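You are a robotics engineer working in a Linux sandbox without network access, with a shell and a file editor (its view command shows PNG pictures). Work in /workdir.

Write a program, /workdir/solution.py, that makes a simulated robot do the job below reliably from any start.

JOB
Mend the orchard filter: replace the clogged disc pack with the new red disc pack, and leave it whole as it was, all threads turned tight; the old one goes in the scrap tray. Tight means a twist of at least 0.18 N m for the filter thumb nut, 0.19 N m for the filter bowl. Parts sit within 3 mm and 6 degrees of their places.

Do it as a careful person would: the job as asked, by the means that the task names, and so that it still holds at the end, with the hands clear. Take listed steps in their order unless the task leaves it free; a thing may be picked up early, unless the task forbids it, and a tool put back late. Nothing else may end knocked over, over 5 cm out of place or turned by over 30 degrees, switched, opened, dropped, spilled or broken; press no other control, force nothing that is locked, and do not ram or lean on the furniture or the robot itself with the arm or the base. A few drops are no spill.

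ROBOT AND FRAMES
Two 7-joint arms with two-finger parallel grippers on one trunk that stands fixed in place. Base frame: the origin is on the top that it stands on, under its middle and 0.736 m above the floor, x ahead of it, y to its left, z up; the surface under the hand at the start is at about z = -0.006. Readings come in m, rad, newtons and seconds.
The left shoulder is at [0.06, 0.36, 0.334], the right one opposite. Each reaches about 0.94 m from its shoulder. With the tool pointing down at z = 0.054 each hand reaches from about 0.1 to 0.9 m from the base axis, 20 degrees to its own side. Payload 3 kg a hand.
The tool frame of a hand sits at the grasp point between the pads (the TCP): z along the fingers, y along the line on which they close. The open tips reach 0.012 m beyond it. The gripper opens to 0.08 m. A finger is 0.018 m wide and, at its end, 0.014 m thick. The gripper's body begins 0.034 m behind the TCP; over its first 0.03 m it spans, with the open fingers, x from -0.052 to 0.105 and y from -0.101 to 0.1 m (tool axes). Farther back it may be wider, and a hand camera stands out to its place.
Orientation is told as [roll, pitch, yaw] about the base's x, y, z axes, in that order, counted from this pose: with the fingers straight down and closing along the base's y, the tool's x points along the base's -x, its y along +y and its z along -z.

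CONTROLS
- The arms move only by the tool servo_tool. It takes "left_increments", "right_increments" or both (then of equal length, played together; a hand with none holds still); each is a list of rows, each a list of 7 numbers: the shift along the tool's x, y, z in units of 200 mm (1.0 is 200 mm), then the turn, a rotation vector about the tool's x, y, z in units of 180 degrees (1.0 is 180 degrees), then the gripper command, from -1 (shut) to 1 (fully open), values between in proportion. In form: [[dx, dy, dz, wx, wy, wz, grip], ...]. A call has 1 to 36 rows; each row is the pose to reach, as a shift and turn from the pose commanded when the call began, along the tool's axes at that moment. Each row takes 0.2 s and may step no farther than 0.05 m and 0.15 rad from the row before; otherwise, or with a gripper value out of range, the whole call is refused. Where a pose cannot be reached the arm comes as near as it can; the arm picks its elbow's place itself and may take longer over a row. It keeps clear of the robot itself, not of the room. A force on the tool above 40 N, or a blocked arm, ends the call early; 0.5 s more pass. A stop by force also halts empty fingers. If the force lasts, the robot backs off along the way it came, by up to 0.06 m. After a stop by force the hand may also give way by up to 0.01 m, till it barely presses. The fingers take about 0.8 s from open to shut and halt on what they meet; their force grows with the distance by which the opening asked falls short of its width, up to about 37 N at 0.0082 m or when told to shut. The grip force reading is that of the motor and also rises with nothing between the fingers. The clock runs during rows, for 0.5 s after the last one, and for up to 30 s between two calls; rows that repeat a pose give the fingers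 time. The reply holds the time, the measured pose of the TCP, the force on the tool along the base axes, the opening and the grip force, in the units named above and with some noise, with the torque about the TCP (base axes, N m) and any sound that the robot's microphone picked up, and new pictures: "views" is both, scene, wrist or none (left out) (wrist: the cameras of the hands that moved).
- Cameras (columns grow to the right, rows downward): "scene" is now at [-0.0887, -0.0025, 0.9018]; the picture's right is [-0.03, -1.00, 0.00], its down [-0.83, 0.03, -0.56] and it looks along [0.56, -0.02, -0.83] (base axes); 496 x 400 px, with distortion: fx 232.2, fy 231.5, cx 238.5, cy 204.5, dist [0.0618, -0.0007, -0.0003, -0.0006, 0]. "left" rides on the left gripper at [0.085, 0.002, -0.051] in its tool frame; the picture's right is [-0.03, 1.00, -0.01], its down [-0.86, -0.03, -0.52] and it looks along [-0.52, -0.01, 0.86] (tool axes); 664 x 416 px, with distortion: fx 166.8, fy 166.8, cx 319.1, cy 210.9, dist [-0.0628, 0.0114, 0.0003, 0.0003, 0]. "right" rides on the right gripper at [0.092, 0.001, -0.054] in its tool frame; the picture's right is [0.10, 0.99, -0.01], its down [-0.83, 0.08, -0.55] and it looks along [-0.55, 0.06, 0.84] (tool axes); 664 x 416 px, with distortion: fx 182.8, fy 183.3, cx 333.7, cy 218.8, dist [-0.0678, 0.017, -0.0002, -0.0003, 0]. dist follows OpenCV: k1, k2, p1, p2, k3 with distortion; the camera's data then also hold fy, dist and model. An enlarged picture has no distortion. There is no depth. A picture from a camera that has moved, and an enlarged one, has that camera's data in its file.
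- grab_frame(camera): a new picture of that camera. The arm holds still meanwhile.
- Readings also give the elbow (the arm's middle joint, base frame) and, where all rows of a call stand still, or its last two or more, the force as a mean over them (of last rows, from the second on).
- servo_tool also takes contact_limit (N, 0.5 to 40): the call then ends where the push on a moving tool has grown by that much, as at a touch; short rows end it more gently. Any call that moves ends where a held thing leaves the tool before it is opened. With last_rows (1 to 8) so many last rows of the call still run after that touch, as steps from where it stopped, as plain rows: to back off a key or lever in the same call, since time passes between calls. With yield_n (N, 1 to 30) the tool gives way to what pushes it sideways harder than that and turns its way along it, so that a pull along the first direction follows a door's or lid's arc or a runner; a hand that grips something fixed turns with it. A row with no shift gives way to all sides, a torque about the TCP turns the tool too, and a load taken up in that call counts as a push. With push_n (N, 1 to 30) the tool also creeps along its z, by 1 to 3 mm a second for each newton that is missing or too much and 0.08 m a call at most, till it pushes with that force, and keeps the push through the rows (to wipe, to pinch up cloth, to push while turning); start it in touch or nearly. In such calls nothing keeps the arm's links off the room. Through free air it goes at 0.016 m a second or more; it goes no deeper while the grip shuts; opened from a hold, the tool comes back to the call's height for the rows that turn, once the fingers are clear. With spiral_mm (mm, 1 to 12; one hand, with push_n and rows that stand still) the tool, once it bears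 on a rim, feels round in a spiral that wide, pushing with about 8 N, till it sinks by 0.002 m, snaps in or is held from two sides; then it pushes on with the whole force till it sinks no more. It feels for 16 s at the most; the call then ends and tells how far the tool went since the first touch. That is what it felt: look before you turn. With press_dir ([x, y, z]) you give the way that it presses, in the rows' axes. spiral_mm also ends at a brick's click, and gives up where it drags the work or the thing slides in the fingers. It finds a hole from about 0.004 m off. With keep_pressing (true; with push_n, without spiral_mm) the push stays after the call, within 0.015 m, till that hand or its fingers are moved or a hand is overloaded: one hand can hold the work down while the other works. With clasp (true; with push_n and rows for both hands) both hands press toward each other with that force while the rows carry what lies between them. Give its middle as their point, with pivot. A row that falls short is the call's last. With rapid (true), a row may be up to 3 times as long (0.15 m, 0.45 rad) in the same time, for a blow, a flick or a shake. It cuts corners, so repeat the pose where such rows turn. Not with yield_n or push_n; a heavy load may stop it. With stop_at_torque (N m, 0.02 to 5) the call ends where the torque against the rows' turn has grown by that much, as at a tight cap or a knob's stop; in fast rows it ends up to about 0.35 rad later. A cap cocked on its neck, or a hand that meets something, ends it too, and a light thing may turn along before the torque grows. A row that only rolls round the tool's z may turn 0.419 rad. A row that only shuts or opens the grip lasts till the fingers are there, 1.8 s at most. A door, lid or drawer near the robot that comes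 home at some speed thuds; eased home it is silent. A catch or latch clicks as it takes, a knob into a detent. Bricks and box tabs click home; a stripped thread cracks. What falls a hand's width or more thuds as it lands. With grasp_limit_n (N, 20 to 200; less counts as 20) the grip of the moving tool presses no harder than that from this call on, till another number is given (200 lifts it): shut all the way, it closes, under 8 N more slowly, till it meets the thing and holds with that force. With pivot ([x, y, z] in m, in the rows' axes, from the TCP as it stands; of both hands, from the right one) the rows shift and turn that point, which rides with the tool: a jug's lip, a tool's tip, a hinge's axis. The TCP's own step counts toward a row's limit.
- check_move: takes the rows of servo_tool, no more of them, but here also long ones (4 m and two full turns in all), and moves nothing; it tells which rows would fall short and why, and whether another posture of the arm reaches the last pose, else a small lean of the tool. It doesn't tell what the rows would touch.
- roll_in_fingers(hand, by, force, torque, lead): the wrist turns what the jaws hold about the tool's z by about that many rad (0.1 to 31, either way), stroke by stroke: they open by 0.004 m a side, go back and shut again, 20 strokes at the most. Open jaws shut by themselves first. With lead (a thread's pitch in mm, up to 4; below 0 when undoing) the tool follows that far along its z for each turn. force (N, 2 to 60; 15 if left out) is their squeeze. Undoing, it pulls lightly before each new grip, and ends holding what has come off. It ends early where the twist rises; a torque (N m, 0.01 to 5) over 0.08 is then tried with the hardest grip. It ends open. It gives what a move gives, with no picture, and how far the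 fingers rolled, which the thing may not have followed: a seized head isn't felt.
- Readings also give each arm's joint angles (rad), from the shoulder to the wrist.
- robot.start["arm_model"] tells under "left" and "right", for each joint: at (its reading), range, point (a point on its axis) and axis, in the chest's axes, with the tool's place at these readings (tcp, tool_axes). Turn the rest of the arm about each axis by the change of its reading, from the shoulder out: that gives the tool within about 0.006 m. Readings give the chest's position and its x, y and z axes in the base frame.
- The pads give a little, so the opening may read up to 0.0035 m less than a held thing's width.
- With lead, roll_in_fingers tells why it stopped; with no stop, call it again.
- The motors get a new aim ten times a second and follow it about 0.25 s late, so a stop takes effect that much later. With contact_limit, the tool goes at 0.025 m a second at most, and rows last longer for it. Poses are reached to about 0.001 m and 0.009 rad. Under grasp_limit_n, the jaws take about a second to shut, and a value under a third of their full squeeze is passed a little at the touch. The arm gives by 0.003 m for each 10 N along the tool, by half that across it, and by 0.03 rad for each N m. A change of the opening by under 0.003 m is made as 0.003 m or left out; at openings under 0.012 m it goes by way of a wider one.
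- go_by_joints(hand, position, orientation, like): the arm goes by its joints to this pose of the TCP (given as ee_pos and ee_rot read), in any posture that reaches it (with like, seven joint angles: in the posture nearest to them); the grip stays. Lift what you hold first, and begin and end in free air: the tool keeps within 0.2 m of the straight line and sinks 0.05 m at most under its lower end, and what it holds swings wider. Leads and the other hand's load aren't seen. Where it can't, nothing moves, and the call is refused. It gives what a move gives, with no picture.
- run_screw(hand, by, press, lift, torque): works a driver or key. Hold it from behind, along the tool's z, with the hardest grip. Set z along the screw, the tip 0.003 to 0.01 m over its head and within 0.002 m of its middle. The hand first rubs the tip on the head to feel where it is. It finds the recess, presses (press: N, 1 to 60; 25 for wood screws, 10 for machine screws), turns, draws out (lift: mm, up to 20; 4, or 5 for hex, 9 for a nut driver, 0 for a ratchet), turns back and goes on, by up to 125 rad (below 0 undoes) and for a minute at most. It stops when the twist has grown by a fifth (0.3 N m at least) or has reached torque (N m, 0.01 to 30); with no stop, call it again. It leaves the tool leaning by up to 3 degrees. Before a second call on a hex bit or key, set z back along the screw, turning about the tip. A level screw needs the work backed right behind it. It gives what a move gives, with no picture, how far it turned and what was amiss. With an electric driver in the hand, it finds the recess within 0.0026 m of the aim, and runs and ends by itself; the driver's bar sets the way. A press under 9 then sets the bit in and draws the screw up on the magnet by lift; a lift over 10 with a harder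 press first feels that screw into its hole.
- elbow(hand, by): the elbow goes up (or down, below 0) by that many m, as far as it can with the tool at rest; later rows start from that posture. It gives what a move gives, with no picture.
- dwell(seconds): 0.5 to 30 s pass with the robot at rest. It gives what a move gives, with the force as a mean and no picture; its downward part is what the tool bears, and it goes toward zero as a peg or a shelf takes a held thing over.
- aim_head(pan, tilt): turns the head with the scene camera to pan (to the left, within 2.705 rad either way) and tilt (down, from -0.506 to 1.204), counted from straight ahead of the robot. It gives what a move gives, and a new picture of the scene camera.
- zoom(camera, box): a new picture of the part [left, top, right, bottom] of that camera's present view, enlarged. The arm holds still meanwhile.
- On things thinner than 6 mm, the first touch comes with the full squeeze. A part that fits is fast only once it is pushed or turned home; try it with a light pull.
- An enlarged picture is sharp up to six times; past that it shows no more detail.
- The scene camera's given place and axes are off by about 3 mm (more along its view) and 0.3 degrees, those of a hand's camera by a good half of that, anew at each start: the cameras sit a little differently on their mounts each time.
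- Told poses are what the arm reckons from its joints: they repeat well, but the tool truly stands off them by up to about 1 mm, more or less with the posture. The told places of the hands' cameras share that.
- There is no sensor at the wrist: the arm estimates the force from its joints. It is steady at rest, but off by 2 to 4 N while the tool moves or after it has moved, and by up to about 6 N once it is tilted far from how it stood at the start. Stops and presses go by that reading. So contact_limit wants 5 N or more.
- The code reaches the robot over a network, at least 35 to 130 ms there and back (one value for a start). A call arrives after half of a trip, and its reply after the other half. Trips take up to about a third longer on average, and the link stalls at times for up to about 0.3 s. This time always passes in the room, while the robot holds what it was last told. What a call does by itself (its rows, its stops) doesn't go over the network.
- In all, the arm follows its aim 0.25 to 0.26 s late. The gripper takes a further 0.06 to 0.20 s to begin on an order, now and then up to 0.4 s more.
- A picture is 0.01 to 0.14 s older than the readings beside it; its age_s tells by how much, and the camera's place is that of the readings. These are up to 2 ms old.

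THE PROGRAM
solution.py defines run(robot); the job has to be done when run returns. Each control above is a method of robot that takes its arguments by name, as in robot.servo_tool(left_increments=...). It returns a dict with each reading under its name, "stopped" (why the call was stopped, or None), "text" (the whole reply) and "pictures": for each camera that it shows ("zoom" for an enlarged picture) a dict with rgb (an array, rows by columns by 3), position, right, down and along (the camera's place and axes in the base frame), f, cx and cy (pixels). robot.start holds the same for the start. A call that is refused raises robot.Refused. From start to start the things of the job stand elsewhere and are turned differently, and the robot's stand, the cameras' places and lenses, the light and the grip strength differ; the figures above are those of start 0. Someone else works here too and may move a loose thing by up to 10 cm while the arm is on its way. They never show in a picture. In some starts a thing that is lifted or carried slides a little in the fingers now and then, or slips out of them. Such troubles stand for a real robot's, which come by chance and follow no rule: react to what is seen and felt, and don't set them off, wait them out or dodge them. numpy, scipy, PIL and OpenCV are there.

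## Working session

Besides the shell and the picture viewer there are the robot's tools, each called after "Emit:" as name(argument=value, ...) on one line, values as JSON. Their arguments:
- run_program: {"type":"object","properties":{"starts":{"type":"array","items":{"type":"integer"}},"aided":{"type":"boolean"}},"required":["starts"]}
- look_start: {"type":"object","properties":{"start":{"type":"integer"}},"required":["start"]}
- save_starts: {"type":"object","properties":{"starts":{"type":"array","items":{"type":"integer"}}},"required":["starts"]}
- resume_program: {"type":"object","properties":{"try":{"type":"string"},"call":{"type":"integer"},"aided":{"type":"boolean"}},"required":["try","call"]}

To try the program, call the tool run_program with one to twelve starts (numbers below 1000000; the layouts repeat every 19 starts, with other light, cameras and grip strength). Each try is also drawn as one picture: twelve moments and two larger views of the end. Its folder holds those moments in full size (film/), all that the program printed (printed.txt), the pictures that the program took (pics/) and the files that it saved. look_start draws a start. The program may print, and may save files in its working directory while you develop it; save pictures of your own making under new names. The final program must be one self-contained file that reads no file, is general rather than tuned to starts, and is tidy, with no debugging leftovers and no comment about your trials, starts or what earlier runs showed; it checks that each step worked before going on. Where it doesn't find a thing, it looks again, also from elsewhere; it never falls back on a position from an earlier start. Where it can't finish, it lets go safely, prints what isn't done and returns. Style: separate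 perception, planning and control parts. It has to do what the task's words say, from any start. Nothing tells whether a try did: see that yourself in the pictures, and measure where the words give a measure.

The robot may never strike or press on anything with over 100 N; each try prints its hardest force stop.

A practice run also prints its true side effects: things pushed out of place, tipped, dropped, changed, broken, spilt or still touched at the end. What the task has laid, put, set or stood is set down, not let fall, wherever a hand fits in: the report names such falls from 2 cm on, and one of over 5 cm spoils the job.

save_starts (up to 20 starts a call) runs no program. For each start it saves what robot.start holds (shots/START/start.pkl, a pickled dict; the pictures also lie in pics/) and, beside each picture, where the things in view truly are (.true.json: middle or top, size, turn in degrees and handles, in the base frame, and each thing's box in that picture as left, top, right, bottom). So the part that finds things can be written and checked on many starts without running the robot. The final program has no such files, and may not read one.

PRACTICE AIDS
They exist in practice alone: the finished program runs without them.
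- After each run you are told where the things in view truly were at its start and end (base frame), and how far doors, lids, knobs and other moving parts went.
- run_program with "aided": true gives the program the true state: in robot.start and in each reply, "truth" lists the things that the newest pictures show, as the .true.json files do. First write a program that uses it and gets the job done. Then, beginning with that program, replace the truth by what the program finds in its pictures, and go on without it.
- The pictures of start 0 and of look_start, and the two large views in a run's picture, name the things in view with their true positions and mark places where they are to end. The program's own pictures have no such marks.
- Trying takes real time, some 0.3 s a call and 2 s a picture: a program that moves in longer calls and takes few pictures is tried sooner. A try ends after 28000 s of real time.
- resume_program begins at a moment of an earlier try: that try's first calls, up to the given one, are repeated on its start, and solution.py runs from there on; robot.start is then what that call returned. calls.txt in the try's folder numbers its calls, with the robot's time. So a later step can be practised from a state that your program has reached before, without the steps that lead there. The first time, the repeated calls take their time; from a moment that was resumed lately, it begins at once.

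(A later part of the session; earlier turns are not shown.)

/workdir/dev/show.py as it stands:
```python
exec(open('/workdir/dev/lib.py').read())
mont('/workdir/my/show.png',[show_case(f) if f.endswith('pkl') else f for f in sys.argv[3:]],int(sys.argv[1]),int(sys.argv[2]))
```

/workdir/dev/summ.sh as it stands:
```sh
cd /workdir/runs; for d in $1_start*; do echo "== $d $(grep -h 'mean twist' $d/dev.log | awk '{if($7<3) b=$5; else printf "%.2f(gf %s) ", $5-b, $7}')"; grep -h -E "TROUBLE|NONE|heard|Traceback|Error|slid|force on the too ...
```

Emit:
run_program(starts=[4,5,6,7,8,9,10,11,12,13,14,16], aided=true)

```text
start 4: the program ran to its end; ended at 784 s after 549 calls; force stops 0; side effects: none; picture: runs/024_start4/film.png
truly, at the start (base frame, m): filter head middle [0.592, -0.045, 0.071], turned 101.0 degrees; red disc pack middle [0.506, -0.27, 0.01], turned 92.0 degrees; yellow disc pack middle [0.592, -0.045, 0.094], turned 101.0 degrees; blue disc pack middle [0.592, -0.045, 0.116], turned 101.0 degrees; filter collar middle [0.592, -0.045, 0.132], turned 101.0 degrees; filter thumb nut middle [0.592, -0.045, 0.146], turned -54.0 degrees; filter bowl middle [0.592, -0.045, 0.119], turned 101.0 degrees; clogged disc pack middle [0.592, -0.045, 0.072], turned 101.0 degrees; filter scrap top [0.461, 0.184, -0.003], turned 111.0 degrees; filter spares board middle [0.587, -0.242, 0.002], turned 144.0 degrees
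truly, at the end (base frame, m): filter head middle [0.592, -0.045, 0.071], turned 101.0 degrees; red disc pack middle [0.593, -0.045, 0.072], turned 171.0 degrees; yellow disc pack middle [0.593, -0.045, 0.094], turned 131.0 degrees; blue disc pack middle [0.593, -0.045, 0.116], turned 146.0 degrees; filter collar middle [0.593, -0.045, 0.132], turned 116.0 degrees; filter thumb nut middle [0.592, -0.045, 0.145], turned -180.0 degrees; filter bowl middle [0.592, -0.045, 0.119], turned -114.0 degrees; clogged disc pack middle [0.453, 0.176, 0.008], turned 147.0 degrees; filter scrap top [0.461, 0.184, -0.003], turned 111.0 degrees; orange t-shirt middle [0.299, -0.586, 0.031], its own corners (two of the hem, then the upper outer ends) [[0.365, -0.571, 0.001], [0.311, -0.586, 0.001], [0.247, -0.5, 0.0], [0.369, -0.65, 0.0]], the middle of its top edge [0.196, -0.597, 0.001], 21% lying open; small wash basket middle [0.294, -0.577, 0.026], turned 102.0 degrees
The filter is mended, and the clogged pack is in the tray.

start 5: the program ran to its end; ended at 735 s after 529 calls; force stops 0; side effects: none; picture: runs/024_start5/film.png
truly, at the start (base frame, m): filter head middle [0.564, -0.106, 0.076], turned 100.0 degrees; red disc pack middle [0.602, -0.323, 0.017], turned 100.0 degrees; yellow disc pack middle [0.564, -0.106, 0.099], turned 100.0 degrees; blue disc pack middle [0.564, -0.106, 0.121], turned 100.0 degrees; filter collar middle [0.564, -0.106, 0.137], turned 100.0 degrees; filter thumb nut middle [0.564, -0.106, 0.152], turned -41.0 degrees; filter bowl middle [0.564, -0.106, 0.126], turned 84.0 degrees; clogged disc pack middle [0.564, -0.106, 0.077], turned 100.0 degrees; filter scrap top [0.489, 0.185, 0.002], turned 99.0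 degrees; filter spares board middle [0.58, -0.386, 0.007], turned 72.0 degrees; scrap tray middle [0.489, 0.185, 0.013], turned 99.0 degrees
truly, at the end (base frame, m): filter head middle [0.564, -0.106, 0.076], turned 100.0 degrees; red disc pack middle [0.564, -0.106, 0.077], turned 134.0 degrees; yellow disc pack middle [0.564, -0.106, 0.099], turned 83.0 degrees; blue disc pack middle [0.564, -0.106, 0.121], turned 115.0 degrees; filter collar middle [0.564, -0.106, 0.137], turned 82.0 degrees; filter thumb nut middle [0.564, -0.106, 0.15], turned 23.0 degrees; filter bowl middle [0.564, -0.106, 0.123], turned 130.0 degrees; clogged disc pack middle [0.471, 0.182, 0.013], turned 160.0 degrees; filter scrap top [0.489, 0.185, 0.002], turned 99.0 degrees; orange t-shirt middle [0.306, -0.606, 0.035], its own corners (two of the hem, then the upper outer ends) [[0.372, -0.593, 0.005], [0.318, -0.606, 0.005], [0.257, -0.518, 0.005], [0.373, -0.672, 0.005]], the middle of its top edge [0.203, -0.613, 0.006], 21% lying open; small wash basket middle [0.301, -0.597, 0.031], turned 100.0 degrees
The filter is mended, and the clogged pack is in the tray.

start 6: the program ran to its end; ended at 765 s after 543 calls; force stops 0; side effects: none; picture: runs/024_start6/film.png
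truly, at the start (base frame, m): filter head middle [0.401, -0.093, 0.071], turned 106.0 degrees; red disc pack middle [0.557, -0.252, 0.004], turned 118.0 degrees; yellow disc pack middle [0.401, -0.093, 0.094], turned 106.0 degrees; blue disc pack middle [0.401, -0.093, 0.116], turned 106.0 degrees; filter collar middle [0.401, -0.093, 0.132], turned 106.0 degrees; filter thumb nut middle [0.401, -0.093, 0.146], turned 104.0 degrees; filter bowl middle [0.401, -0.093, 0.119], turned 106.0 degrees; clogged disc pack middle [0.401, -0.093, 0.072], turned 106.0 degrees; filter scrap top [0.395, 0.149, -0.003], turned 103.0 degrees; filter spares board middle [0.508, -0.336, 0.002], turned 122.0 degrees; scrap tray middle [0.395, 0.149, 0.008], turned 103.0 degrees
truly, at the end (base frame, m): filter head middle [0.401, -0.093, 0.071], turned 106.0 degrees; red disc pack middle [0.401, -0.094, 0.072], turned 163.0 degrees; yellow disc pack middle [0.402, -0.093, 0.094], turned 106.0 degrees; blue disc pack middle [0.401, -0.094, 0.116], turned 106.0 degrees; filter collar middle [0.401, -0.093, 0.132], turned 150.0 degrees; filter thumb nut middle [0.401, -0.093, 0.145], turned 14.0 degrees; filter bowl middle [0.401, -0.093, 0.119], turned 58.0 degrees; clogged disc pack middle [0.402, 0.154, 0.008], turned 31.0 degrees; filter scrap top [0.395, 0.149, -0.003], turned 103.0 degrees; orange t-shirt middle [0.286, -0.603, 0.031], its own corners (two of the hem, then the upper outer ends) [[0.351, -0.588, 0.001], [0.297, -0.603, 0.001], [0.234, -0.517, 0.0], [0.355, -0.667, 0.0]], the middle of its top edge [0.182, -0.613, 0.001], 21% lying open; small wash basket middle [0.28, -0.594, 0.026], turned 102.0 degrees
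The filter is mended, and the clogged pack is in the tray.

start 7: the program ran to its end; ended at 792 s after 576 calls; force stops 0; side effects: none; picture: runs/024_start7/film.png
truly, at the start (base frame, m): filter head middle [0.501, -0.052, 0.07], turned 102.0 degrees; red disc pack middle [0.545, -0.268, 0.01], turned 102.0 degrees; yellow disc pack middle [0.501, -0.052, 0.092], turned 102.0 degrees; blue disc pack middle [0.501, -0.052, 0.114], turned 102.0 degrees; filter collar middle [0.501, -0.052, 0.13], turned 102.0 degrees; filter thumb nut middle [0.501, -0.052, 0.143], turned 102.0 degrees; filter bowl middle [0.501, -0.052, 0.117], turned 102.0 degrees; clogged disc pack middle [0.501, -0.052, 0.07], turned 102.0 degrees; filter scrap top [0.499, 0.159, -0.005], turned 89.0 degrees; scrap tray middle [0.499, 0.159, 0.006], turned 89.0 degrees; filter spares board middle [0.493, -0.28, 0.0], turned 108.0 degrees; orchard filter leaflet middle [0.246, -0.138, 0.124], turned 110.0 degrees
truly, at the end (base frame, m): filter head middle [0.5, -0.052, 0.07], turned 102.0 degrees; red disc pack middle [0.501, -0.052, 0.07], turned 163.0 degrees; yellow disc pack middle [0.5, -0.053, 0.092], turned 93.0 degrees; blue disc pack middle [0.5, -0.052, 0.114], turned 116.0 degrees; filter collar middle [0.5, -0.052, 0.13], turned 86.0 degrees; filter thumb nut middle [0.5, -0.052, 0.143], turned 168.0 degrees; filter bowl middle [0.5, -0.052, 0.117], turned -3.0 degrees; clogged disc pack middle [0.491, 0.155, 0.006], turned 164.0 degrees; filter scrap top [0.499, 0.159, -0.005], turned 89.0 degrees; orange t-shirt middle [0.277, -0.586, 0.029], its own corners (two of the hem, then the upper outer ends) [[0.343, -0.577, -0.001], [0.288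, -0.587, -0.001], [0.232, -0.496, -0.002], [0.34, -0.656, -0.002]], the middle of its top edge [0.173, -0.588, -0.001], 21% lying open; small wash basket middle [0.272, -0.577, 0.024], turned 97.0 degrees
Trying again, since a part slipped out of the fingers.
The filter is mended, and the clogged pack is in the tray.

start 8: the program ran to its end; ended at 744 s after 526 calls; force stops 0; side effects: none; picture: runs/024_start8/film.png
truly, at the start (base frame, m): filter head middle [0.477, -0.162, 0.069], turned 67.0 degrees; red disc pack middle [0.499, -0.391, 0.007], turned 79.0 degrees; yellow disc pack middle [0.477, -0.162, 0.092], turned 67.0 degrees; blue disc pack middle [0.477, -0.162, 0.114], turned 67.0 degrees; filter collar middle [0.477, -0.162, 0.13], turned 67.0 degrees; filter thumb nut middle [0.477, -0.162, 0.142], turned 67.0 degrees; filter bowl middle [0.477, -0.162, 0.119], turned -12.0 degrees; clogged disc pack middle [0.477, -0.162, 0.07], turned 67.0 degrees; filter scrap top [0.507, 0.128, -0.005], turned 90.0 degrees; filter spares board middle [0.578, -0.371, 0.0], turned 131.0 degrees; scrap tray middle [0.507, 0.128, 0.006], turned 90.0 degrees; orchard filter leaflet middle [0.239, -0.078, 0.123], turned 93.0 degrees
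truly, at the end (base frame, m): filter head middle [0.477, -0.162, 0.069], turned 67.0 degrees; red disc pack middle [0.477, -0.161, 0.07], turned 129.0 degrees; yellow disc pack middle [0.476, -0.161, 0.092], turned 67.0 degrees; blue disc pack middle [0.476, -0.162, 0.114], turned 82.0 degrees; filter collar middle [0.477, -0.162, 0.129], turned 97.0 degrees; filter thumb nut middle [0.477, -0.162, 0.142], turned 97.0 degrees; filter bowl middle [0.477, -0.162, 0.116], turned -30.0 degrees; clogged disc pack middle [0.493, 0.126, 0.006], turned 157.0 degrees; filter scrap top [0.507, 0.128, -0.005], turned 90.0 degrees; orange t-shirt middle [0.229, -0.593, 0.028], its own corners (two of the hem, then the upper outer ends) [[0.296, -0.59, -0.002], [0.24, -0.595, -0.002], [0.194, -0.499, -0.002], [0.285, -0.669, -0.002]], the middle of its top edge [0.126, -0.584, -0.002], 21% lying open; small wash basket middle [0.225, -0.583, 0.024], turned 91.0 degrees
The filter is mended, and the clogged pack is in the tray.
Trying again, since the arm was held up.

start 9: the program ran to its end; ended at 1584 s after 1237 calls; force stops 0; side effects: none; picture: runs/024_start9/film.png
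truly, at the start (base frame, m): filter head middle [0.472, 0.09, 0.078], turned 157.0 degrees; red disc pack middle [0.607, -0.072, 0.019], turned 152.0 degrees; yellow disc pack middle [0.472, 0.09, 0.101], turned 157.0 degrees; blue disc pack middle [0.472, 0.09, 0.123], turned 157.0 degrees; filter collar middle [0.472, 0.09, 0.139], turned 157.0 degrees; filter thumb nut middle [0.472, 0.09, 0.152], turned -74.0 degrees; filter bowl middle [0.472, 0.09, 0.127], turned -43.0 degrees; clogged disc pack middle [0.472, 0.09, 0.079], turned 157.0 degrees; filter scrap top [0.193, 0.159, 0.004], turned 131.0 degrees; filter spares board middle [0.645, -0.101, 0.009], turned 170.0 degrees
truly, at the end (base frame, m): filter head middle [0.472, 0.09, 0.078], turned 157.0 degrees; red disc pack middle [0.472, 0.09, 0.079], turned 167.0 degrees; yellow disc pack middle [0.472, 0.091, 0.101], turned 157.0 degrees; blue disc pack middle [0.472, 0.09, 0.123], turned 171.0 degrees; filter collar middle [0.472, 0.09, 0.139], turned -99.0 degrees; filter thumb nut middle [0.472, 0.09, 0.152], turned 158.0 degrees; filter bowl middle [0.78, -0.26, 0.069], turned 172.0 degrees; clogged disc pack middle [0.188, 0.152, 0.015], turned 37.0 degrees; filter scrap top [0.193, 0.159, 0.004], turned 131.0 degrees; orange t-shirt middle [0.602, -0.489, 0.037], its own corners (two of the hem, then the upper outer ends) [[0.641, -0.434, 0.007], [0.611, -0.481, 0.007], [0.506, -0.461, 0.007], [0.697, -0.49, 0.007]], the middle of its top edge [0.533, -0.567, 0.008], 21% lying open
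Trying again, since the bowl is not to be found.
Trying again, since the bowl is not to be found.
Trying again, since the bowl is not to be found.
Trying again, since the bowl is not to be found.
Trying again, since the bowl is not to be found.
The filter is not mended: could not fit the bowl, since the bowl is not to be found.

start 10: the program ran to its end; ended at 1423 s after 1282 calls; force stops 0; side effects: none; picture: runs/024_start10/film.png
truly, at the start (base frame, m): filter head middle [0.455, -0.114, 0.074], turned 75.0 degrees; red disc pack middle [0.505, -0.363, 0.015], turned 86.0 degrees; yellow disc pack middle [0.455, -0.114, 0.097], turned 75.0 degrees; blue disc pack middle [0.455, -0.114, 0.119], turned 75.0 degrees; filter collar middle [0.455, -0.114, 0.135], turned 75.0 degrees; filter thumb nut middle [0.455, -0.114, 0.148], turned 75.0 degrees; filter bowl middle [0.455, -0.114, 0.123], turned -119.0 degrees; clogged disc pack middle [0.455, -0.114, 0.075], turned 75.0 degrees; filter scrap top [0.492, 0.155, 0.0], turned 91.0 degrees; scrap tray middle [0.492, 0.155, 0.011], turned 91.0 degrees; filter spares board middle [0.486, -0.302, 0.005], turned 88.0 degrees
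truly, at the end (base frame, m): filter head middle [0.455, -0.114, 0.074], turned 75.0 degrees; red disc pack middle [0.455, -0.113, 0.075], turned 86.0 degrees; yellow disc pack middle [0.455, -0.113, 0.097], turned 105.0 degrees; blue disc pack middle [0.455, -0.113, 0.119], turned 128.0 degrees; filter collar middle [0.455, -0.113, 0.135], turned -165.0 degrees; filter thumb nut middle [0.455, -0.114, 0.148], turned 81.0 degrees; filter bowl middle [0.542, -0.641, 0.066], turned 34.0 degrees; clogged disc pack middle [0.478, 0.153, 0.011], turned 166.0 degrees; filter scrap top [0.492, 0.155, 0.0], turned 91.0 degrees; orange t-shirt middle [0.176, -0.629, 0.032], its own corners (two of the hem, then the upper outer ends) [[0.245, -0.635, 0.004], [0.187, -0.631, 0.004], [0.155, -0.531, 0.003], [0.223, -0.723, 0.003]], the middle of its top edge [0.073, -0.606, 0.004], 22% lying open
Trying again, since the bowl is not to be found.
Trying again, since the bowl is not to be found.
Trying again, since the bowl is not to be found.
Trying again, since the bowl is not to be found.
Trying again, since the bowl is not to be found.
The filter is not mended: could not fit the bowl, since the bowl is not to be found.

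start 11: the program ran to its end; ended at 843 s after 592 calls; force stops 0; side effects: none; picture: runs/024_start11/film.png
truly, at the start (base frame, m): filter head middle [0.556, 0.053, 0.069], turned 126.0 degrees; red disc pack middle [0.601, -0.172, 0.007], turned 118.0 degrees; yellow disc pack middle [0.556, 0.053, 0.092], turned 126.0 degrees; blue disc pack middle [0.556, 0.053, 0.114], turned 126.0 degrees; filter collar middle [0.556, 0.053, 0.13], turned 126.0 degrees; filter thumb nut middle [0.556, 0.053, 0.143], turned 126.0 degrees; filter bowl middle [0.556, 0.053, 0.117], turned -115.0 degrees; clogged disc pack middle [0.556, 0.053, 0.07], turned 126.0 degrees; filter scrap top [0.423, 0.282, -0.005], turned 106.0 degrees; scrap tray middle [0.423, 0.282, 0.006], turned 106.0 degrees; filter spares board middle [0.531, -0.224, 0.0], turned 89.0 degrees
truly, at the end (base frame, m): filter head middle [0.556, 0.053, 0.069], turned 126.0 degrees; red disc pack middle [0.556, 0.054, 0.07], turned 59.0 degrees; yellow disc pack middle [0.556, 0.054, 0.092], turned 127.0 degrees; blue disc pack middle [0.556, 0.053, 0.114], turned 126.0 degrees; filter collar middle [0.556, 0.053, 0.13], turned -144.0 degrees; filter thumb nut middle [0.556, 0.053, 0.143], turned 36.0 degrees; filter bowl middle [0.556, 0.053, 0.116], turned 43.0 degrees; clogged disc pack middle [0.424, 0.281, 0.006], turned 155.0 degrees; filter scrap top [0.423, 0.282, -0.005], turned 106.0 degrees; orange t-shirt middle [0.307, -0.521, 0.028], its own corners (two of the hem, then the upper outer ends) [[0.372, -0.503, -0.002], [0.319, -0.52, -0.002], [0.252, -0.437, -0.002], [0.38, -0.582, -0.002]], the middle of its top edge [0.205, -0.536, -0.001], 21% lying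 open; small wash basket middle [0.302, -0.512, 0.024], turned 105.0 degrees
Trying again, since the thumb nut has not taken its thread.
The filter is mended, and the clogged pack is in the tray.

start 12: the program ran to its end; ended at 856 s after 552 calls; force stops 0; side effects: none; picture: runs/024_start12/film.png
truly, at the start (base frame, m): filter head middle [0.328, -0.057, 0.076], turned 131.0 degrees; red disc pack middle [0.542, -0.136, 0.017], turned 141.0 degrees; yellow disc pack middle [0.328, -0.057, 0.099], turned 131.0 degrees; blue disc pack middle [0.328, -0.057, 0.121], turned 131.0 degrees; filter collar middle [0.328, -0.057, 0.137], turned 131.0 degrees; filter thumb nut middle [0.328, -0.057, 0.151], turned -79.0 degrees; filter bowl middle [0.328, -0.057, 0.126], turned 57.0 degrees; clogged disc pack middle [0.328, -0.057, 0.077], turned 131.0 degrees; filter scrap top [0.194, 0.13, 0.002], turned 152.0 degrees; filter spares board middle [0.56, -0.077, 0.007], turned 180.0 degrees; orchard filter leaflet middle [0.2, -0.205, 0.131], turned 142.0 degrees; orange t-shirt middle [0.558, -0.506, 0.036], its own corners (two of the hem, then the upper outer ends) [[0.598, -0.452, 0.006], [0.566, -0.499, 0.006], [0.462, -0.473, 0.005], [0.652, -0.51, 0.005]], the middle of its top edge [0.485, -0.58, 0.006], 21% lying open
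truly, at the end (base frame, m): filter head middle [0.328, -0.057, 0.076], turned 131.0 degrees; red disc pack middle [0.328, -0.057, 0.077], turned 156.0 degrees; yellow disc pack middle [0.328, -0.057, 0.099], turned 132.0 degrees; blue disc pack middle [0.327, -0.057, 0.121], turned 101.0 degrees; filter collar middle [0.327, -0.057, 0.137], turned -78.0 degrees; filter thumb nut middle [0.328, -0.057, 0.15], turned -137.0 degrees; filter bowl middle [0.328, -0.057, 0.124], turned -169.0 degrees; clogged disc pack middle [0.188, 0.13, 0.013], turned 100.0 degrees; filter scrap top [0.194, 0.13, 0.002], turned 152.0 degrees; orange t-shirt middle [0.558, -0.506, 0.036], its own corners (two of the hem, then the upper outer ends) [[0.598, -0.452, 0.006], [0.566, -0.499, 0.006], [0.462, -0.473, 0.005], [0.652, -0.51, 0.005]], the middle of its top edge [0.485, -0.58, 0.006], 21% lying open; small wash basket middle [0.548, -0.503, 0.031], turned 142.0 degrees
The filter is mended, and the clogged pack is in the tray.

start 13: the program ran to its end; ended at 846 s after 640 calls; force stops 0; side effects: none; picture: runs/024_start13/film.png
truly, at the start (base frame, m): filter head middle [0.411, -0.013, 0.076], turned 150.0 degrees; red disc pack middle [0.516, -0.211, 0.017], turned 134.0 degrees; yellow disc pack middle [0.411, -0.013, 0.099], turned 150.0 degrees; blue disc pack middle [0.411, -0.013, 0.121], turned 150.0 degrees; filter collar middle [0.411, -0.013, 0.137], turned 150.0 degrees; filter thumb nut middle [0.411, -0.013, 0.151], turned -159.0 degrees; filter bowl middle [0.411, -0.013, 0.125], turned 38.0 degrees; clogged disc pack middle [0.411, -0.013, 0.077], turned 150.0 degrees; filter scrap top [0.292, 0.162, 0.002], turned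 125.0 degrees; filter spares board middle [0.566, -0.225, 0.007], turned 171.0 degrees; scrap tray middle [0.292, 0.162, 0.013], turned 125.0 degrees
truly, at the end (base frame, m): filter head middle [0.411, -0.013, 0.076], turned 150.0 degrees; red disc pack middle [0.41, -0.013, 0.077], turned -106.0 degrees; yellow disc pack middle [0.411, -0.013, 0.099], turned 150.0 degrees; blue disc pack middle [0.411, -0.013, 0.121], turned 134.0 degrees; filter collar middle [0.411, -0.013, 0.136], turned 150.0 degrees; filter thumb nut middle [0.411, -0.013, 0.149], turned -119.0 degrees; filter bowl middle [0.411, -0.013, 0.123], turned 26.0 degrees; clogged disc pack middle [0.3, 0.17, 0.013], turned 60.0 degrees; filter scrap top [0.292, 0.162, 0.002], turned 125.0 degrees; orange t-shirt middle [0.528, -0.577, 0.035], its own corners (two of the hem, then the upper outer ends) [[0.576, -0.53, 0.005], [0.538, -0.571, 0.005], [0.439, -0.531, 0.005], [0.621, -0.596, 0.005]], the middle of its top edge [0.445, -0.64, 0.005], 21% lying open; small wash basket middle [0.519, -0.573, 0.031], turned 133.0 degrees
The filter is mended, and the clogged pack is in the tray.

start 14: the program ran to its end; ended at 815 s after 563 calls; force stops 0; side effects: none; picture: runs/024_start14/film.png
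truly, at the start (base frame, m): filter head middle [0.476, -0.082, 0.074], turned 119.0 degrees; red disc pack middle [0.581, -0.275, 0.015], turned 119.0 degrees; yellow disc pack middle [0.476, -0.082, 0.097], turned 119.0 degrees; blue disc pack middle [0.476, -0.082, 0.119], turned 119.0 degrees; filter collar middle [0.476, -0.082, 0.135], turned 119.0 degrees; filter thumb nut middle [0.476, -0.082, 0.148], turned 119.0 degrees; filter bowl middle [0.476, -0.082, 0.124], turned 105.0 degrees; clogged disc pack middle [0.476, -0.082, 0.075], turned 119.0 degrees; filter scrap top [0.421, 0.192, 0.0], turned 113.0 degrees; scrap tray middle [0.421, 0.192, 0.011], turned 113.0 degrees; filter spares board middle [0.54, -0.289, 0.005], turned 138.0 degrees
truly, at the end (base frame, m): filter head middle [0.476, -0.082, 0.074], turned 119.0 degrees; red disc pack middle [0.476, -0.082, 0.075], turned -130.0 degrees; yellow disc pack middle [0.476, -0.081, 0.097], turned 103.0 degrees; blue disc pack middle [0.476, -0.081, 0.119], turned -165.0 degrees; filter collar middle [0.476, -0.082, 0.135], turned 34.0 degrees; filter thumb nut middle [0.476, -0.082, 0.148], turned 65.0 degrees; filter bowl middle [0.476, -0.082, 0.122], turned -3.0 degrees; clogged disc pack middle [0.409, 0.185, 0.011], turned -136.0 degrees; filter scrap top [0.421, 0.192, 0.0], turned 113.0 degrees; orange t-shirt middle [0.335, -0.586, 0.033], its own corners (two of the hem, then the upper outer ends) [[0.401, -0.568, 0.004], [0.347, -0.585, 0.003], [0.28, -0.502, 0.003], [0.407, -0.647, 0.003]], the middle of its top edge [0.233, -0.6, 0.004], 21% lying open; small wash basket middle [0.33, -0.577, 0.029], turned 104.0 degrees
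Trying again, since a part slipped out of the fingers.
Trying again, since a part slipped out of the fingers.
The filter is mended, and the clogged pack is in the tray.

start 16: the program ran to its end; ended at 822 s after 569 calls; force stops 0; side effects: none; picture: runs/024_start16/film.png
truly, at the start (base frame, m): filter head middle [0.415, -0.022, 0.077], turned 124.0 degrees; red disc pack middle [0.614, -0.109, 0.016], turned 155.0 degrees; yellow disc pack middle [0.415, -0.022, 0.099], turned 124.0 degrees; blue disc pack middle [0.415, -0.022, 0.121], turned 124.0 degrees; filter collar middle [0.415, -0.022, 0.137], turned 124.0 degrees; filter thumb nut middle [0.415, -0.022, 0.151], turned -138.0 degrees; filter bowl middle [0.415, -0.022, 0.124], turned 124.0 degrees; clogged disc pack middle [0.415, -0.022, 0.077], turned 124.0 degrees; filter scrap top [0.195, 0.214, 0.002], turned 160.0 degrees; filter spares board middle [0.603, -0.187, 0.007], turned 92.0 degrees; orange t-shirt middle [0.555, -0.532, 0.036], its own corners (two of the hem, then the upper outer ends) [[0.599, -0.481, 0.006], [0.564, -0.525, 0.006], [0.462, -0.493, 0.005], [0.649, -0.543, 0.005]], the middle of its top edge [0.478, -0.602, 0.006], 21% lying open; small wash basket middle [0.545, -0.528, 0.031], turned 138.0 degrees
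truly, at the end (base frame, m): filter head middle [0.415, -0.022, 0.077], turned 124.0 degrees; red disc pack middle [0.415, -0.022, 0.077], turned -29.0 degrees; yellow disc pack middle [0.415, -0.021, 0.099], turned 126.0 degrees; blue disc pack middle [0.415, -0.022, 0.121], turned 124.0 degrees; filter collar middle [0.415, -0.021, 0.137], turned 124.0 degrees; filter thumb nut middle [0.415, -0.022, 0.15], turned 147.0 degrees; filter bowl middle [0.415, -0.022, 0.124], turned 112.0 degrees; clogged disc pack middle [0.195, 0.209, 0.013], turned 2.0 degrees; filter scrap top [0.195, 0.214, 0.002], turned 160.0 degrees; orange t-shirt middle [0.555, -0.532, 0.036], its own corners (two of the hem, then the upper outer ends) [[0.599, -0.481, 0.006], [0.564, -0.525, 0.006], [0.462, -0.493, 0.005], [0.649, -0.543, 0.005]], the middle of its top edge [0.478, -0.602, 0.006], 21% lying open; small wash basket middle [0.545, -0.528, 0.031], turned 138.0 degrees
The filter is mended, and the clogged pack is in the tray.
```

```bash
cd /workdir; sh dev/summ.sh 024 6; grep -c "check:" runs/024_start*/dev.log | tr '\n' ' '
```

```text
== 024_start10 0.29(gf 28) 
[450 664]    find_loose bowl [0.44] NONE 1.2s
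[458 673]    find_loose bowl [0.54] NONE 1.2s
[462 677]    find_loose bowl [0.12] NONE 1.3s
[466 681]    find_loose bowl [0.13] NONE 1.3s
[473 690]    find_loose bowl [0.05] NONE 1.3s
[505 690] TROUBLE the arm has no room to get there
== 024_start11 0.53(gf 44) 0.56(gf 44) 
[408 580] TROUBLE the thumb nut has not taken its thread
== 024_start12 0.31(gf 38) 0.41(gf 38) 
== 024_start13 0.02(gf 40) 0.02(gf 40) -0.02(gf 40) 0.49(gf 40) 0.68(gf 40) 
[535 709]    find_loose bowl [0.58] NONE 1.2s
[543 717]    find_loose bowl [0.29] NONE 1.2s
== 024_start14 0.39(gf 38) 0.52(gf 37) 
[208 348] TROUBLE a part slipped out of the fingers
[334 499]     servo_tool heard: thud|stopped in row 6 (right hand): the held thing left the tool; the commanded pose is now the measured one z 141.2 F [0.  0.3 0.4] Tz -0
[334 499] TROUBLE a part slipped out of the fingers
[341 506]    find_loose collar [0.5] NONE 0.7s
== 024_start16 0.48(gf 42) 0.47(gf 42) 
== 024_start4 0.33(gf 33) 0.49(gf 33) 
== 024_start5 0.44(gf 37) 0.46(gf 37) 
== 024_start6 0.37(gf 36) 0.54(gf 37) 
== 024_start7 0.46(gf 44) 0.55(gf 45) 
[262 397] TROUBLE a part slipped out of the fingers
[269 403]    find_loose yellow disc pack [0.41] NONE 0.7s
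== 024_start8 0.36(gf 44) 0.59(gf 44) 
[523 742] TROUBLE the arm was held up
== 024_start9 0.29(gf 32) 
[451 663]    find_loose bowl [0.61] NONE 1.3s
[459 671]    find_loose bowl [0.25] NONE 1.3s
[463 676]    find_loose bowl [0.15] NONE 1.2s
[467 681]    find_loose bowl [0.3] NONE 1.3s
[482 701]    find_loose bowl [0.19] NONE 1.3s
[488 710]    find_loose bowl [0.16] NONE 1.3s
runs/024_start10/dev.log:160 runs/024_start11/dev.log:0 runs/024_start12/dev.log:4 runs/024_start13/dev.log:0 runs/024_start14/dev.log:0 runs/024_start16/dev.log:0 runs/024_start4/dev.log:0 runs/024_start5/dev.log:14 runs/024_start6/dev.log:0 runs/024_start7/dev.log:0 runs/024_start8/dev.log:0 runs/024_start9/dev.log:25 
```

```bash
cd /workdir && for s in 9 10; do echo == $s; grep -A3 "park bowl" runs/024_start$s/dev.log | cut -c1-200|head -5; grep -A26 "install bowl" runs/024_start$s/dev.log | head -30 | cut -c1-190; done; tail -12 runs/024_start8/dev.log | cut -c1-300
```

```text
== 9
[47 93] park bowl
[49 94]    find_held bowl [0.8] hold [ 0.4 -0.   6.3] tilt -0.0 (was [-0.2  0.   5.9] -0.0) ERR [0.  0.1 0.1] lean 0.2/0 0.1s
[51 99]    at [ 780. -260.  137.] yaw 150 tilt -0 gaps [  12.   12.   12. -116.] q [ 0.2  0.7 -0.1  1.4  0.1  1.  -2.5]
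[52 102]     servo_tool stopped in row 13 (right hand): TOUCH z 136.0 F [-0.1 -2.6  0.6] Tz 0.24 w 0.0309
[446 656] install bowl
[446 656] pick_up bowl
[449 662]    at [ 745. -225.  230.] yaw 135 tilt 30 gaps [165. 145.  99. -16.] q [ 0.2  0.5  0.1  1.8 -0.8  0.8 -1.6]
[451 663]    find_loose bowl [0.61] NONE 1.3s
[453 666]    at [ 745. -225.  390.] yaw 135 tilt 30 gaps [240. 221. 221. 144.] q [ 0.1  0.3  0.2  1.6 -0.6  1.1 -1.8]
[457 671]    at [ 483. -302.  330.] yaw 75 tilt 30 gaps [73. 62. 62. 62.] q [ 0.2 -0.2  0.2  2.3 -0.4  1.4 -0.9]
[459 671]    find_loose bowl [0.25] NONE 1.3s
[461 676]    at [ 597. -162.  230.] yaw 105 tilt 30 gaps [190. 190. 171. 170.] q [ 0.3  0.3  0.2  2.  -0.7  1.1 -1. ]
[463 676]    find_loose bowl [0.15] NONE 1.2s
[465 680]    at [702. -45. 230.] yaw 150 tilt 30 gaps [230. 229. 209. 171.] q [ 0.3  0.5  0.3  1.7 -0.9  0.9 -1.6]
[467 681]    find_loose bowl [0.3] NONE 1.3s
[470 690]    at [ 400. -600.  420.] yaw 0 tilt 0 gaps [168. 168. 168. 168.] q [-0.4 -0.4 -0.2  2.3 -0.1  1.3 -0.5]
[472 690]    check:  row 27, 28, 29, 30, 31, 32, 33 (row 27: the arm would meet the robot's body; short by 0.019 m and 0.07 rad; no clear post
[473 690]    check:  row 28, 29, 30, 31, 32 (row 28: the arm would meet the robot's body; short by 0.027 m and 0.105 rad; no clear posture rea
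[474 690]    check:  row 27, 28, 29, 30, 31, 32, 33 (row 27: the arm would meet the robot's body; short by 0.018 m and 0.07 rad; another postu
[475 690]    check:  row 28, 29, 30, 31, 32 (row 28: the arm would meet the robot's body; short by 0.007 m and 0.035 rad; another posture of t
[476 690]    check:  row 31, 32, 33, 34 (row 31: the arm would meet the robot's body; short by 0.029 m and 0.0 rad; no clear posture reaches t
[477 690]    check:  row 30, 31, 32, 33 (row 30: the arm would meet the robot's body; short by 0.018 m and 0.052 rad; no clear posture reaches
[480 700]    at [ 77. 107. 306.] yaw 195 tilt 30 gaps [77. 73. 30. 30.] q [ 2.7 -0.4 -0.9  2.4 -1.   1.2 -1.1]
[482 701]    find_loose bowl [0.19] NONE 1.3s
[483 703]     elbow [ 2.7 -0.4 -0.9  2.4 -1.   1.2 -1.1] None
[486 710]    at [ 617. -177.  230.] yaw 105 tilt 30 gaps [187. 168. 168. 168.] q [ 2.6 -0.6 -2.   1.9 -1.1  1.4 -0.8]
[488 710]    find_loose bowl [0.16] NONE 1.3s
[489 713]     elbow [ 2.8 -0.5 -2.2  1.9 -0.9  1.3 -0.9] None
[490 713]    check:  row 13, 14, 15, 16, 17, 18 (row 13: joint 1 at its end (1 is at the shoulder); short by 0.018 m and 0.017 rad; another po
[491 713]    check:  row 13, 14, 15, 16, 17, 18 (row 13: joint 1 at its end (1 is at the shoulder); short by 0.018 m and 0.017 rad; another po
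[492 713]    check:  row 12, 13, 14, 15, 16, 17, 18 (row 12: joint 1 at its end (1 is at the shoulder); short by 0.018 m and 0.017 rad; anothe
--
[586 818] install bowl
[586 818] pick_up bowl
== 10
[51 94] park bowl
[53 95]    find_held bowl [0.79] hold [ 0.3 -0.   5.9] tilt 0.2 (was [ 0.3 -0.4  6. ] 0.2) ERR [-0.3  0.2  0.2] lean 0.3/0 0.1s
[56 105]    at [ 540. -640.  133.] yaw -30 tilt 0 gaps [58. 58. 12. 12.] q [-0.3  0.3 -0.3  2.2  0.1  0.7 -0.1]
[57 108]     servo_tool stopped in row 10 (right hand): TOUCH z 137.3 F [ 0.1 -0.8  1.5] Tz -0.01 w 0.0307
[445 658] install bowl
[445 658] pick_up bowl
[448 664]    at [ 566. -597.  231.] yaw 60 tilt 30 gaps [165. 165. 131. 131.] q [-0.3  0.2 -0.   2.1 -0.6  1.1 -1. ]
[450 664]    find_loose bowl [0.44] NONE 1.2s
[452 668]    at [ 554. -592.  391.] yaw 75 tilt 30 gaps [320. 300. 254. 254.] q [-0.2 -0.1 -0.   2.  -0.6  1.2 -1.4]
[456 672]    at [ 570. -592.  226.] yaw 60 tilt 30 gaps [239. 239. 239. 239.] q [-0.3  0.2  0.   2.  -0.6  1.1 -1. ]
[458 673]    find_loose bowl [0.54] NONE 1.2s
[460 676]    at [ 520. -425.  226.] yaw 45 tilt 30 gaps [230. 229. 229. 229.] q [-0.1  0.1  0.1  2.2 -0.4  1.2 -0.6]
[462 677]    find_loose bowl [0.12] NONE 1.3s
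[464 680]    at [ 483. -430.  226.] yaw 30 tilt 30 gaps [230. 230. 229. 229.] q [-0.2  0.   0.1  2.3 -0.3  1.3 -0.4]
[466 681]    find_loose bowl [0.13] NONE 1.3s
[468 686]    at [ 400. -600.  420.] yaw 0 tilt 0 gaps [185. 172. 172. 172.] q [-0.4 -0.5 -0.2  2.3 -0.1  1.3 -0.5]
[471 689]    at [ 473. -515.  226.] yaw 30 tilt 30 gaps [239. 239. 221.  44.] q [-0.2  0.1 -0.   2.3 -0.4  1.2 -0.6]
[473 690]    find_loose bowl [0.05] NONE 1.3s
[474 690]    check:  row 28, 29, 30, 31, 32, 33, 34 (row 28: the arm would meet the robot's body; short by 0.018 m and 0.07 rad; no clear post
[475 690]    check:  row 27, 28, 29, 30, 31, 32, 33 (row 27: the arm would meet the robot's body; short by 0.019 m and 0.07 rad; no clear post
[476 690]    check:  row 28, 29, 30, 31, 32, 33, 34 (row 28: the arm would meet the other arm; short by 0.021 m and 0.07 rad; no clear posture
[477 690]    check:  row 28, 29, 30, 31, 32, 33, 34 (row 28: the arm would meet the other arm; short by 0.021 m and 0.07 rad; no clear posture
[478 690]    check:  row 28, 29, 30, 31, 32, 33 (row 28: the arm would meet the robot's body; short by 0.019 m and 0.07 rad; no clear posture 
[479 690]    check:  row 27, 28, 29, 30, 31, 32 (row 27: the arm would meet the robot's body; short by 0.019 m and 0.07 rad; no clear posture 
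[480 690]    check:  row 29, 30, 31, 32, 33 (row 29: the arm would meet the other arm; short by 0.007 m and 0.035 rad; no clear posture reache
[481 690]    check:  row 29, 30, 31, 32, 33 (row 29: the arm would meet the other arm; short by 0.01 m and 0.035 rad; no clear posture reaches
[482 690]    check:  row 28, 29, 30, 31, 32, 33, 34 (row 28: the arm would meet the other arm; short by 0.02 m and 0.052 rad; no clear posture
[483 690]    check:  row 27, 28, 29, 30, 31, 32, 33 (row 27: the arm would meet the other arm; short by 0.02 m and 0.052 rad; no clear posture
[484 690]    check:  row 34, 35 (row 34: the arm would meet the other arm; short by 0.021 m and 0.0 rad; no clear posture reaches the last pos
[485 690]    check:  row 32, 33, 34 (row 32: the arm would meet the other arm; short by 0.015 m and 0.052 rad; no clear posture reaches the la
[486 690]    check:  row 29, 30, 31, 32, 33, 34, 35 (row 29: the arm would meet the other arm; short by 0.018 m and 0.052 rad; no clear postur
--
[592 792] install bowl
[592 792] pick_up bowl
[464 660]    at [ 477. -162.  183.] yaw 15 tilt 0 gaps [159. 159. 159. 146.] q [ 0.1 -0.2  0.3  2.4  0.1  1.   0.1]
[466 661]    find_upright bowl [0.99] off [-0.5  0.1  3.4] lean 0.0 ERR [-0.3  0.6 -0.6] lean 0.0/0 0.1s
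[479 683]     servo_tool stopped in row 7 (right hand): the torque grew by the amount asked; the commanded pose is now the measured one z 188.6 F [ 1.  -2.2 -0.4] Tz -0.06 w 0.0307
[491 711]     servo_tool stopped in row 9 (right hand): the torque grew by the amount asked; the commanded pose is now the measured one z 182.1 F [-2.8 -5.4 -0.1] Tz -0.07 w 0.0309
[503 722]     mean twist -0.111 gf 0
[514 731]     mean twist 0.478 gf 44
[519 736]    at [ 477. -161.  183.] yaw 15 tilt 0 gaps [159. 159. 159. 146.] q [ 0.2 -0.2  0.3  2.4  0.1  1.   0.2]
[521 737]    find_upright bowl [0.94] off [ 0.   0.1 -4.8] lean 0.0 ERR [-0.3  0.7  0.1] lean 0.0/0 0.1s
[521 737] finish
[523 742] TROUBLE the arm was held up
[524 743] finish
[526 744]    at [ 400. -600.  420.] yaw 0 tilt 0 gaps [177. 177. 177. 177.] q [-0.2 -0.5 -0.4  2.3 -0.2  1.3 -0.5]
```

```bash
cd /workdir && grep -h "find_loose bowl" runs/02[04]_start*/dev.log | grep -v NONE | cut -c1-150; python3 dev/show.py 2 660 runs/024_start9/f451_find_loose.pkl runs/024_start10/f450_find_loose.pkl runs/024_start13/f535_find_loose.pkl $(ls runs/024_start6/f*find_loose.pkl | tail -1); sed -n '520,526p' runs/024_start8/calls.txt | cut -c1-300
```

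```text
[550 725]    find_loose bowl [0.58] off [-0.3  0.3  1.1] lean 0.0 ERR [ 0.6 -0.1  1.8] lean 0.0/0 1.0s
[555 733]    find_loose bowl [0.88] off [ 0.  -0.  -1.5] lean 0.0 ERR [ 0.6 -0.1  0.3] lean 0.0/0 1.1s
[496 699]    find_loose bowl [0.61] off [ 0.4 -0.6  0. ] lean 0.0 ERR [ 0.7 -0.8 -0.9] lean 0.0/0 1.1s
[501 707]    find_loose bowl [0.87] off [-0.7  0.5 -0.2] lean 0.4 ERR [-0.4 -0.3 -1.1] lean 0.4/0 1.1s
[543 726]    find_loose bowl [0.56] off [0.1 0.8 0.8] lean 0.0 ERR [0.  0.2 1.1] lean 0.0/0 1.0s
[547 733]    find_loose bowl [0.85] off [ 0.  -0.5 -1.2] lean 0.0 ERR [ 0.  -0.2 -0.1] lean 0.0/0 1.1s
[502 711]    find_loose bowl [0.63] off [ 0.  -0.1  0. ] lean 0.0 ERR [ 0.3 -0.2  0.6] lean 0.0/0 1.2s
[506 718]    find_loose bowl [0.82] off [-0.5 -0.3 -0.2] lean 0.0 ERR [-0.2 -0.5  0.4] lean 0.0/0 1.3s
[465 725]    find_loose bowl [0.65] off [-0.3 -0.2  0.2] lean 0.0 ERR [ 0.1  0.4 -0.3] lean 0.0/0 1.2s
[469 730]    find_loose bowl [0.88] off [ 0.2  0.  -0.4] lean 0.0 ERR [ 0.3  0.4 -0.7] lean 0.0/0 1.2s
[547 721]    find_loose bowl [0.58] off [ 5.6 -9.9 -1.4] lean 2.1 ERR [ 1.7 -1.8 -0.4] lean 2.1/0 1.2s
[551 728]    find_loose bowl [0.81] off [0.3 0.  0.5] lean 0.0 ERR [0.9 0.1 0.1] lean 0.0/0 1.2s
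[482 702]    find_loose bowl [0.6] off [ 0.   0.4 -0.7] lean 1.6 ERR [ 1.1 -2.3  0.1] lean 1.6/0 1.3s
[486 706]    find_loose bowl [0.82] off [0.1 0.4 0.1] lean 0.0 ERR [ 0.4 -0.3  0.2] lean 0.0/0 1.3s
[480 692]    find_loose bowl [0.59] off [-0.1 -0.   0. ] lean 0.5 ERR [ 0.4 -0.6 -0.5] lean 0.5/0 1.3s
[485 701]    find_loose bowl [0.82] off [ 0.1 -0.2  0. ] lean 0.0 ERR [-0.1 -0.5 -0.5] lean 0.0/0 1.3s
[457 661]    find_loose bowl [0.61] off [-0.9  0.3 -0.5] lean 1.0 ERR [ 1.1 -1.  -0.5] lean 1.0/0 1.3s
[461 668]    find_loose bowl [0.84] off [ 0.  -0.6  0.3] lean 0.0 ERR [ 0.1 -1.5 -0.2] lean 0.0/0 1.4s
[428 614]    find_loose bowl [0.65] off [-0.7  0.5  0.4] lean 0.0 ERR [ 0.5 -1.2  0.6] lean 0.0/0 1.3s
[446 620]    find_loose bowl [0.87] off [ 0.5 -0.3 -0.3] lean 0.0 ERR [ 0.9 -1.5  0.3] lean 0.0/0 1.3s
[455 645]    find_loose bowl [0.63] off [-0.3 -0.   0.3] lean 0.0 ERR [-0.4  0.7 -0.2] lean 0.0/0 1.3s
[459 652]    find_loose bowl [0.84] off [ 0.3 -0.1 -0.1] lean 0.0 ERR [-0.2  0.7 -0.2] lean 0.0/0 1.3s
[489 674]    find_loose bowl [0.61] off [-0.1  0.   0.3] lean 0.0 ERR [-0.6 -0.1 -0.1] lean 0.0/0 1.3s
[493 681]    find_loose bowl [0.84] off [ 0.5  0.  -0.2] lean 0.0 ERR [-0.1 -0.1 -0.3] lean 0.0/0 1.3s
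[435 618]    find_loose bowl [0.61] off [ 0.2  0.2 -0.6] lean 1.2 ERR [-1.  -1.1 -0. ] lean 1.2/0 1.3s
[439 624]    find_loose bowl [0.67] off [-0.3  0.1  0.3] lean 0.0 ERR [-0.3 -0.3  0.3] lean 0.0/0 1.3s
520 736.8 s servo_tool
521 736.9 s zoom
522 737.1 s check_move
523 741.6 s servo_tool
524 742.8 s servo_tool
525 742.9 s check_move
526 744.2 s servo_tool
```

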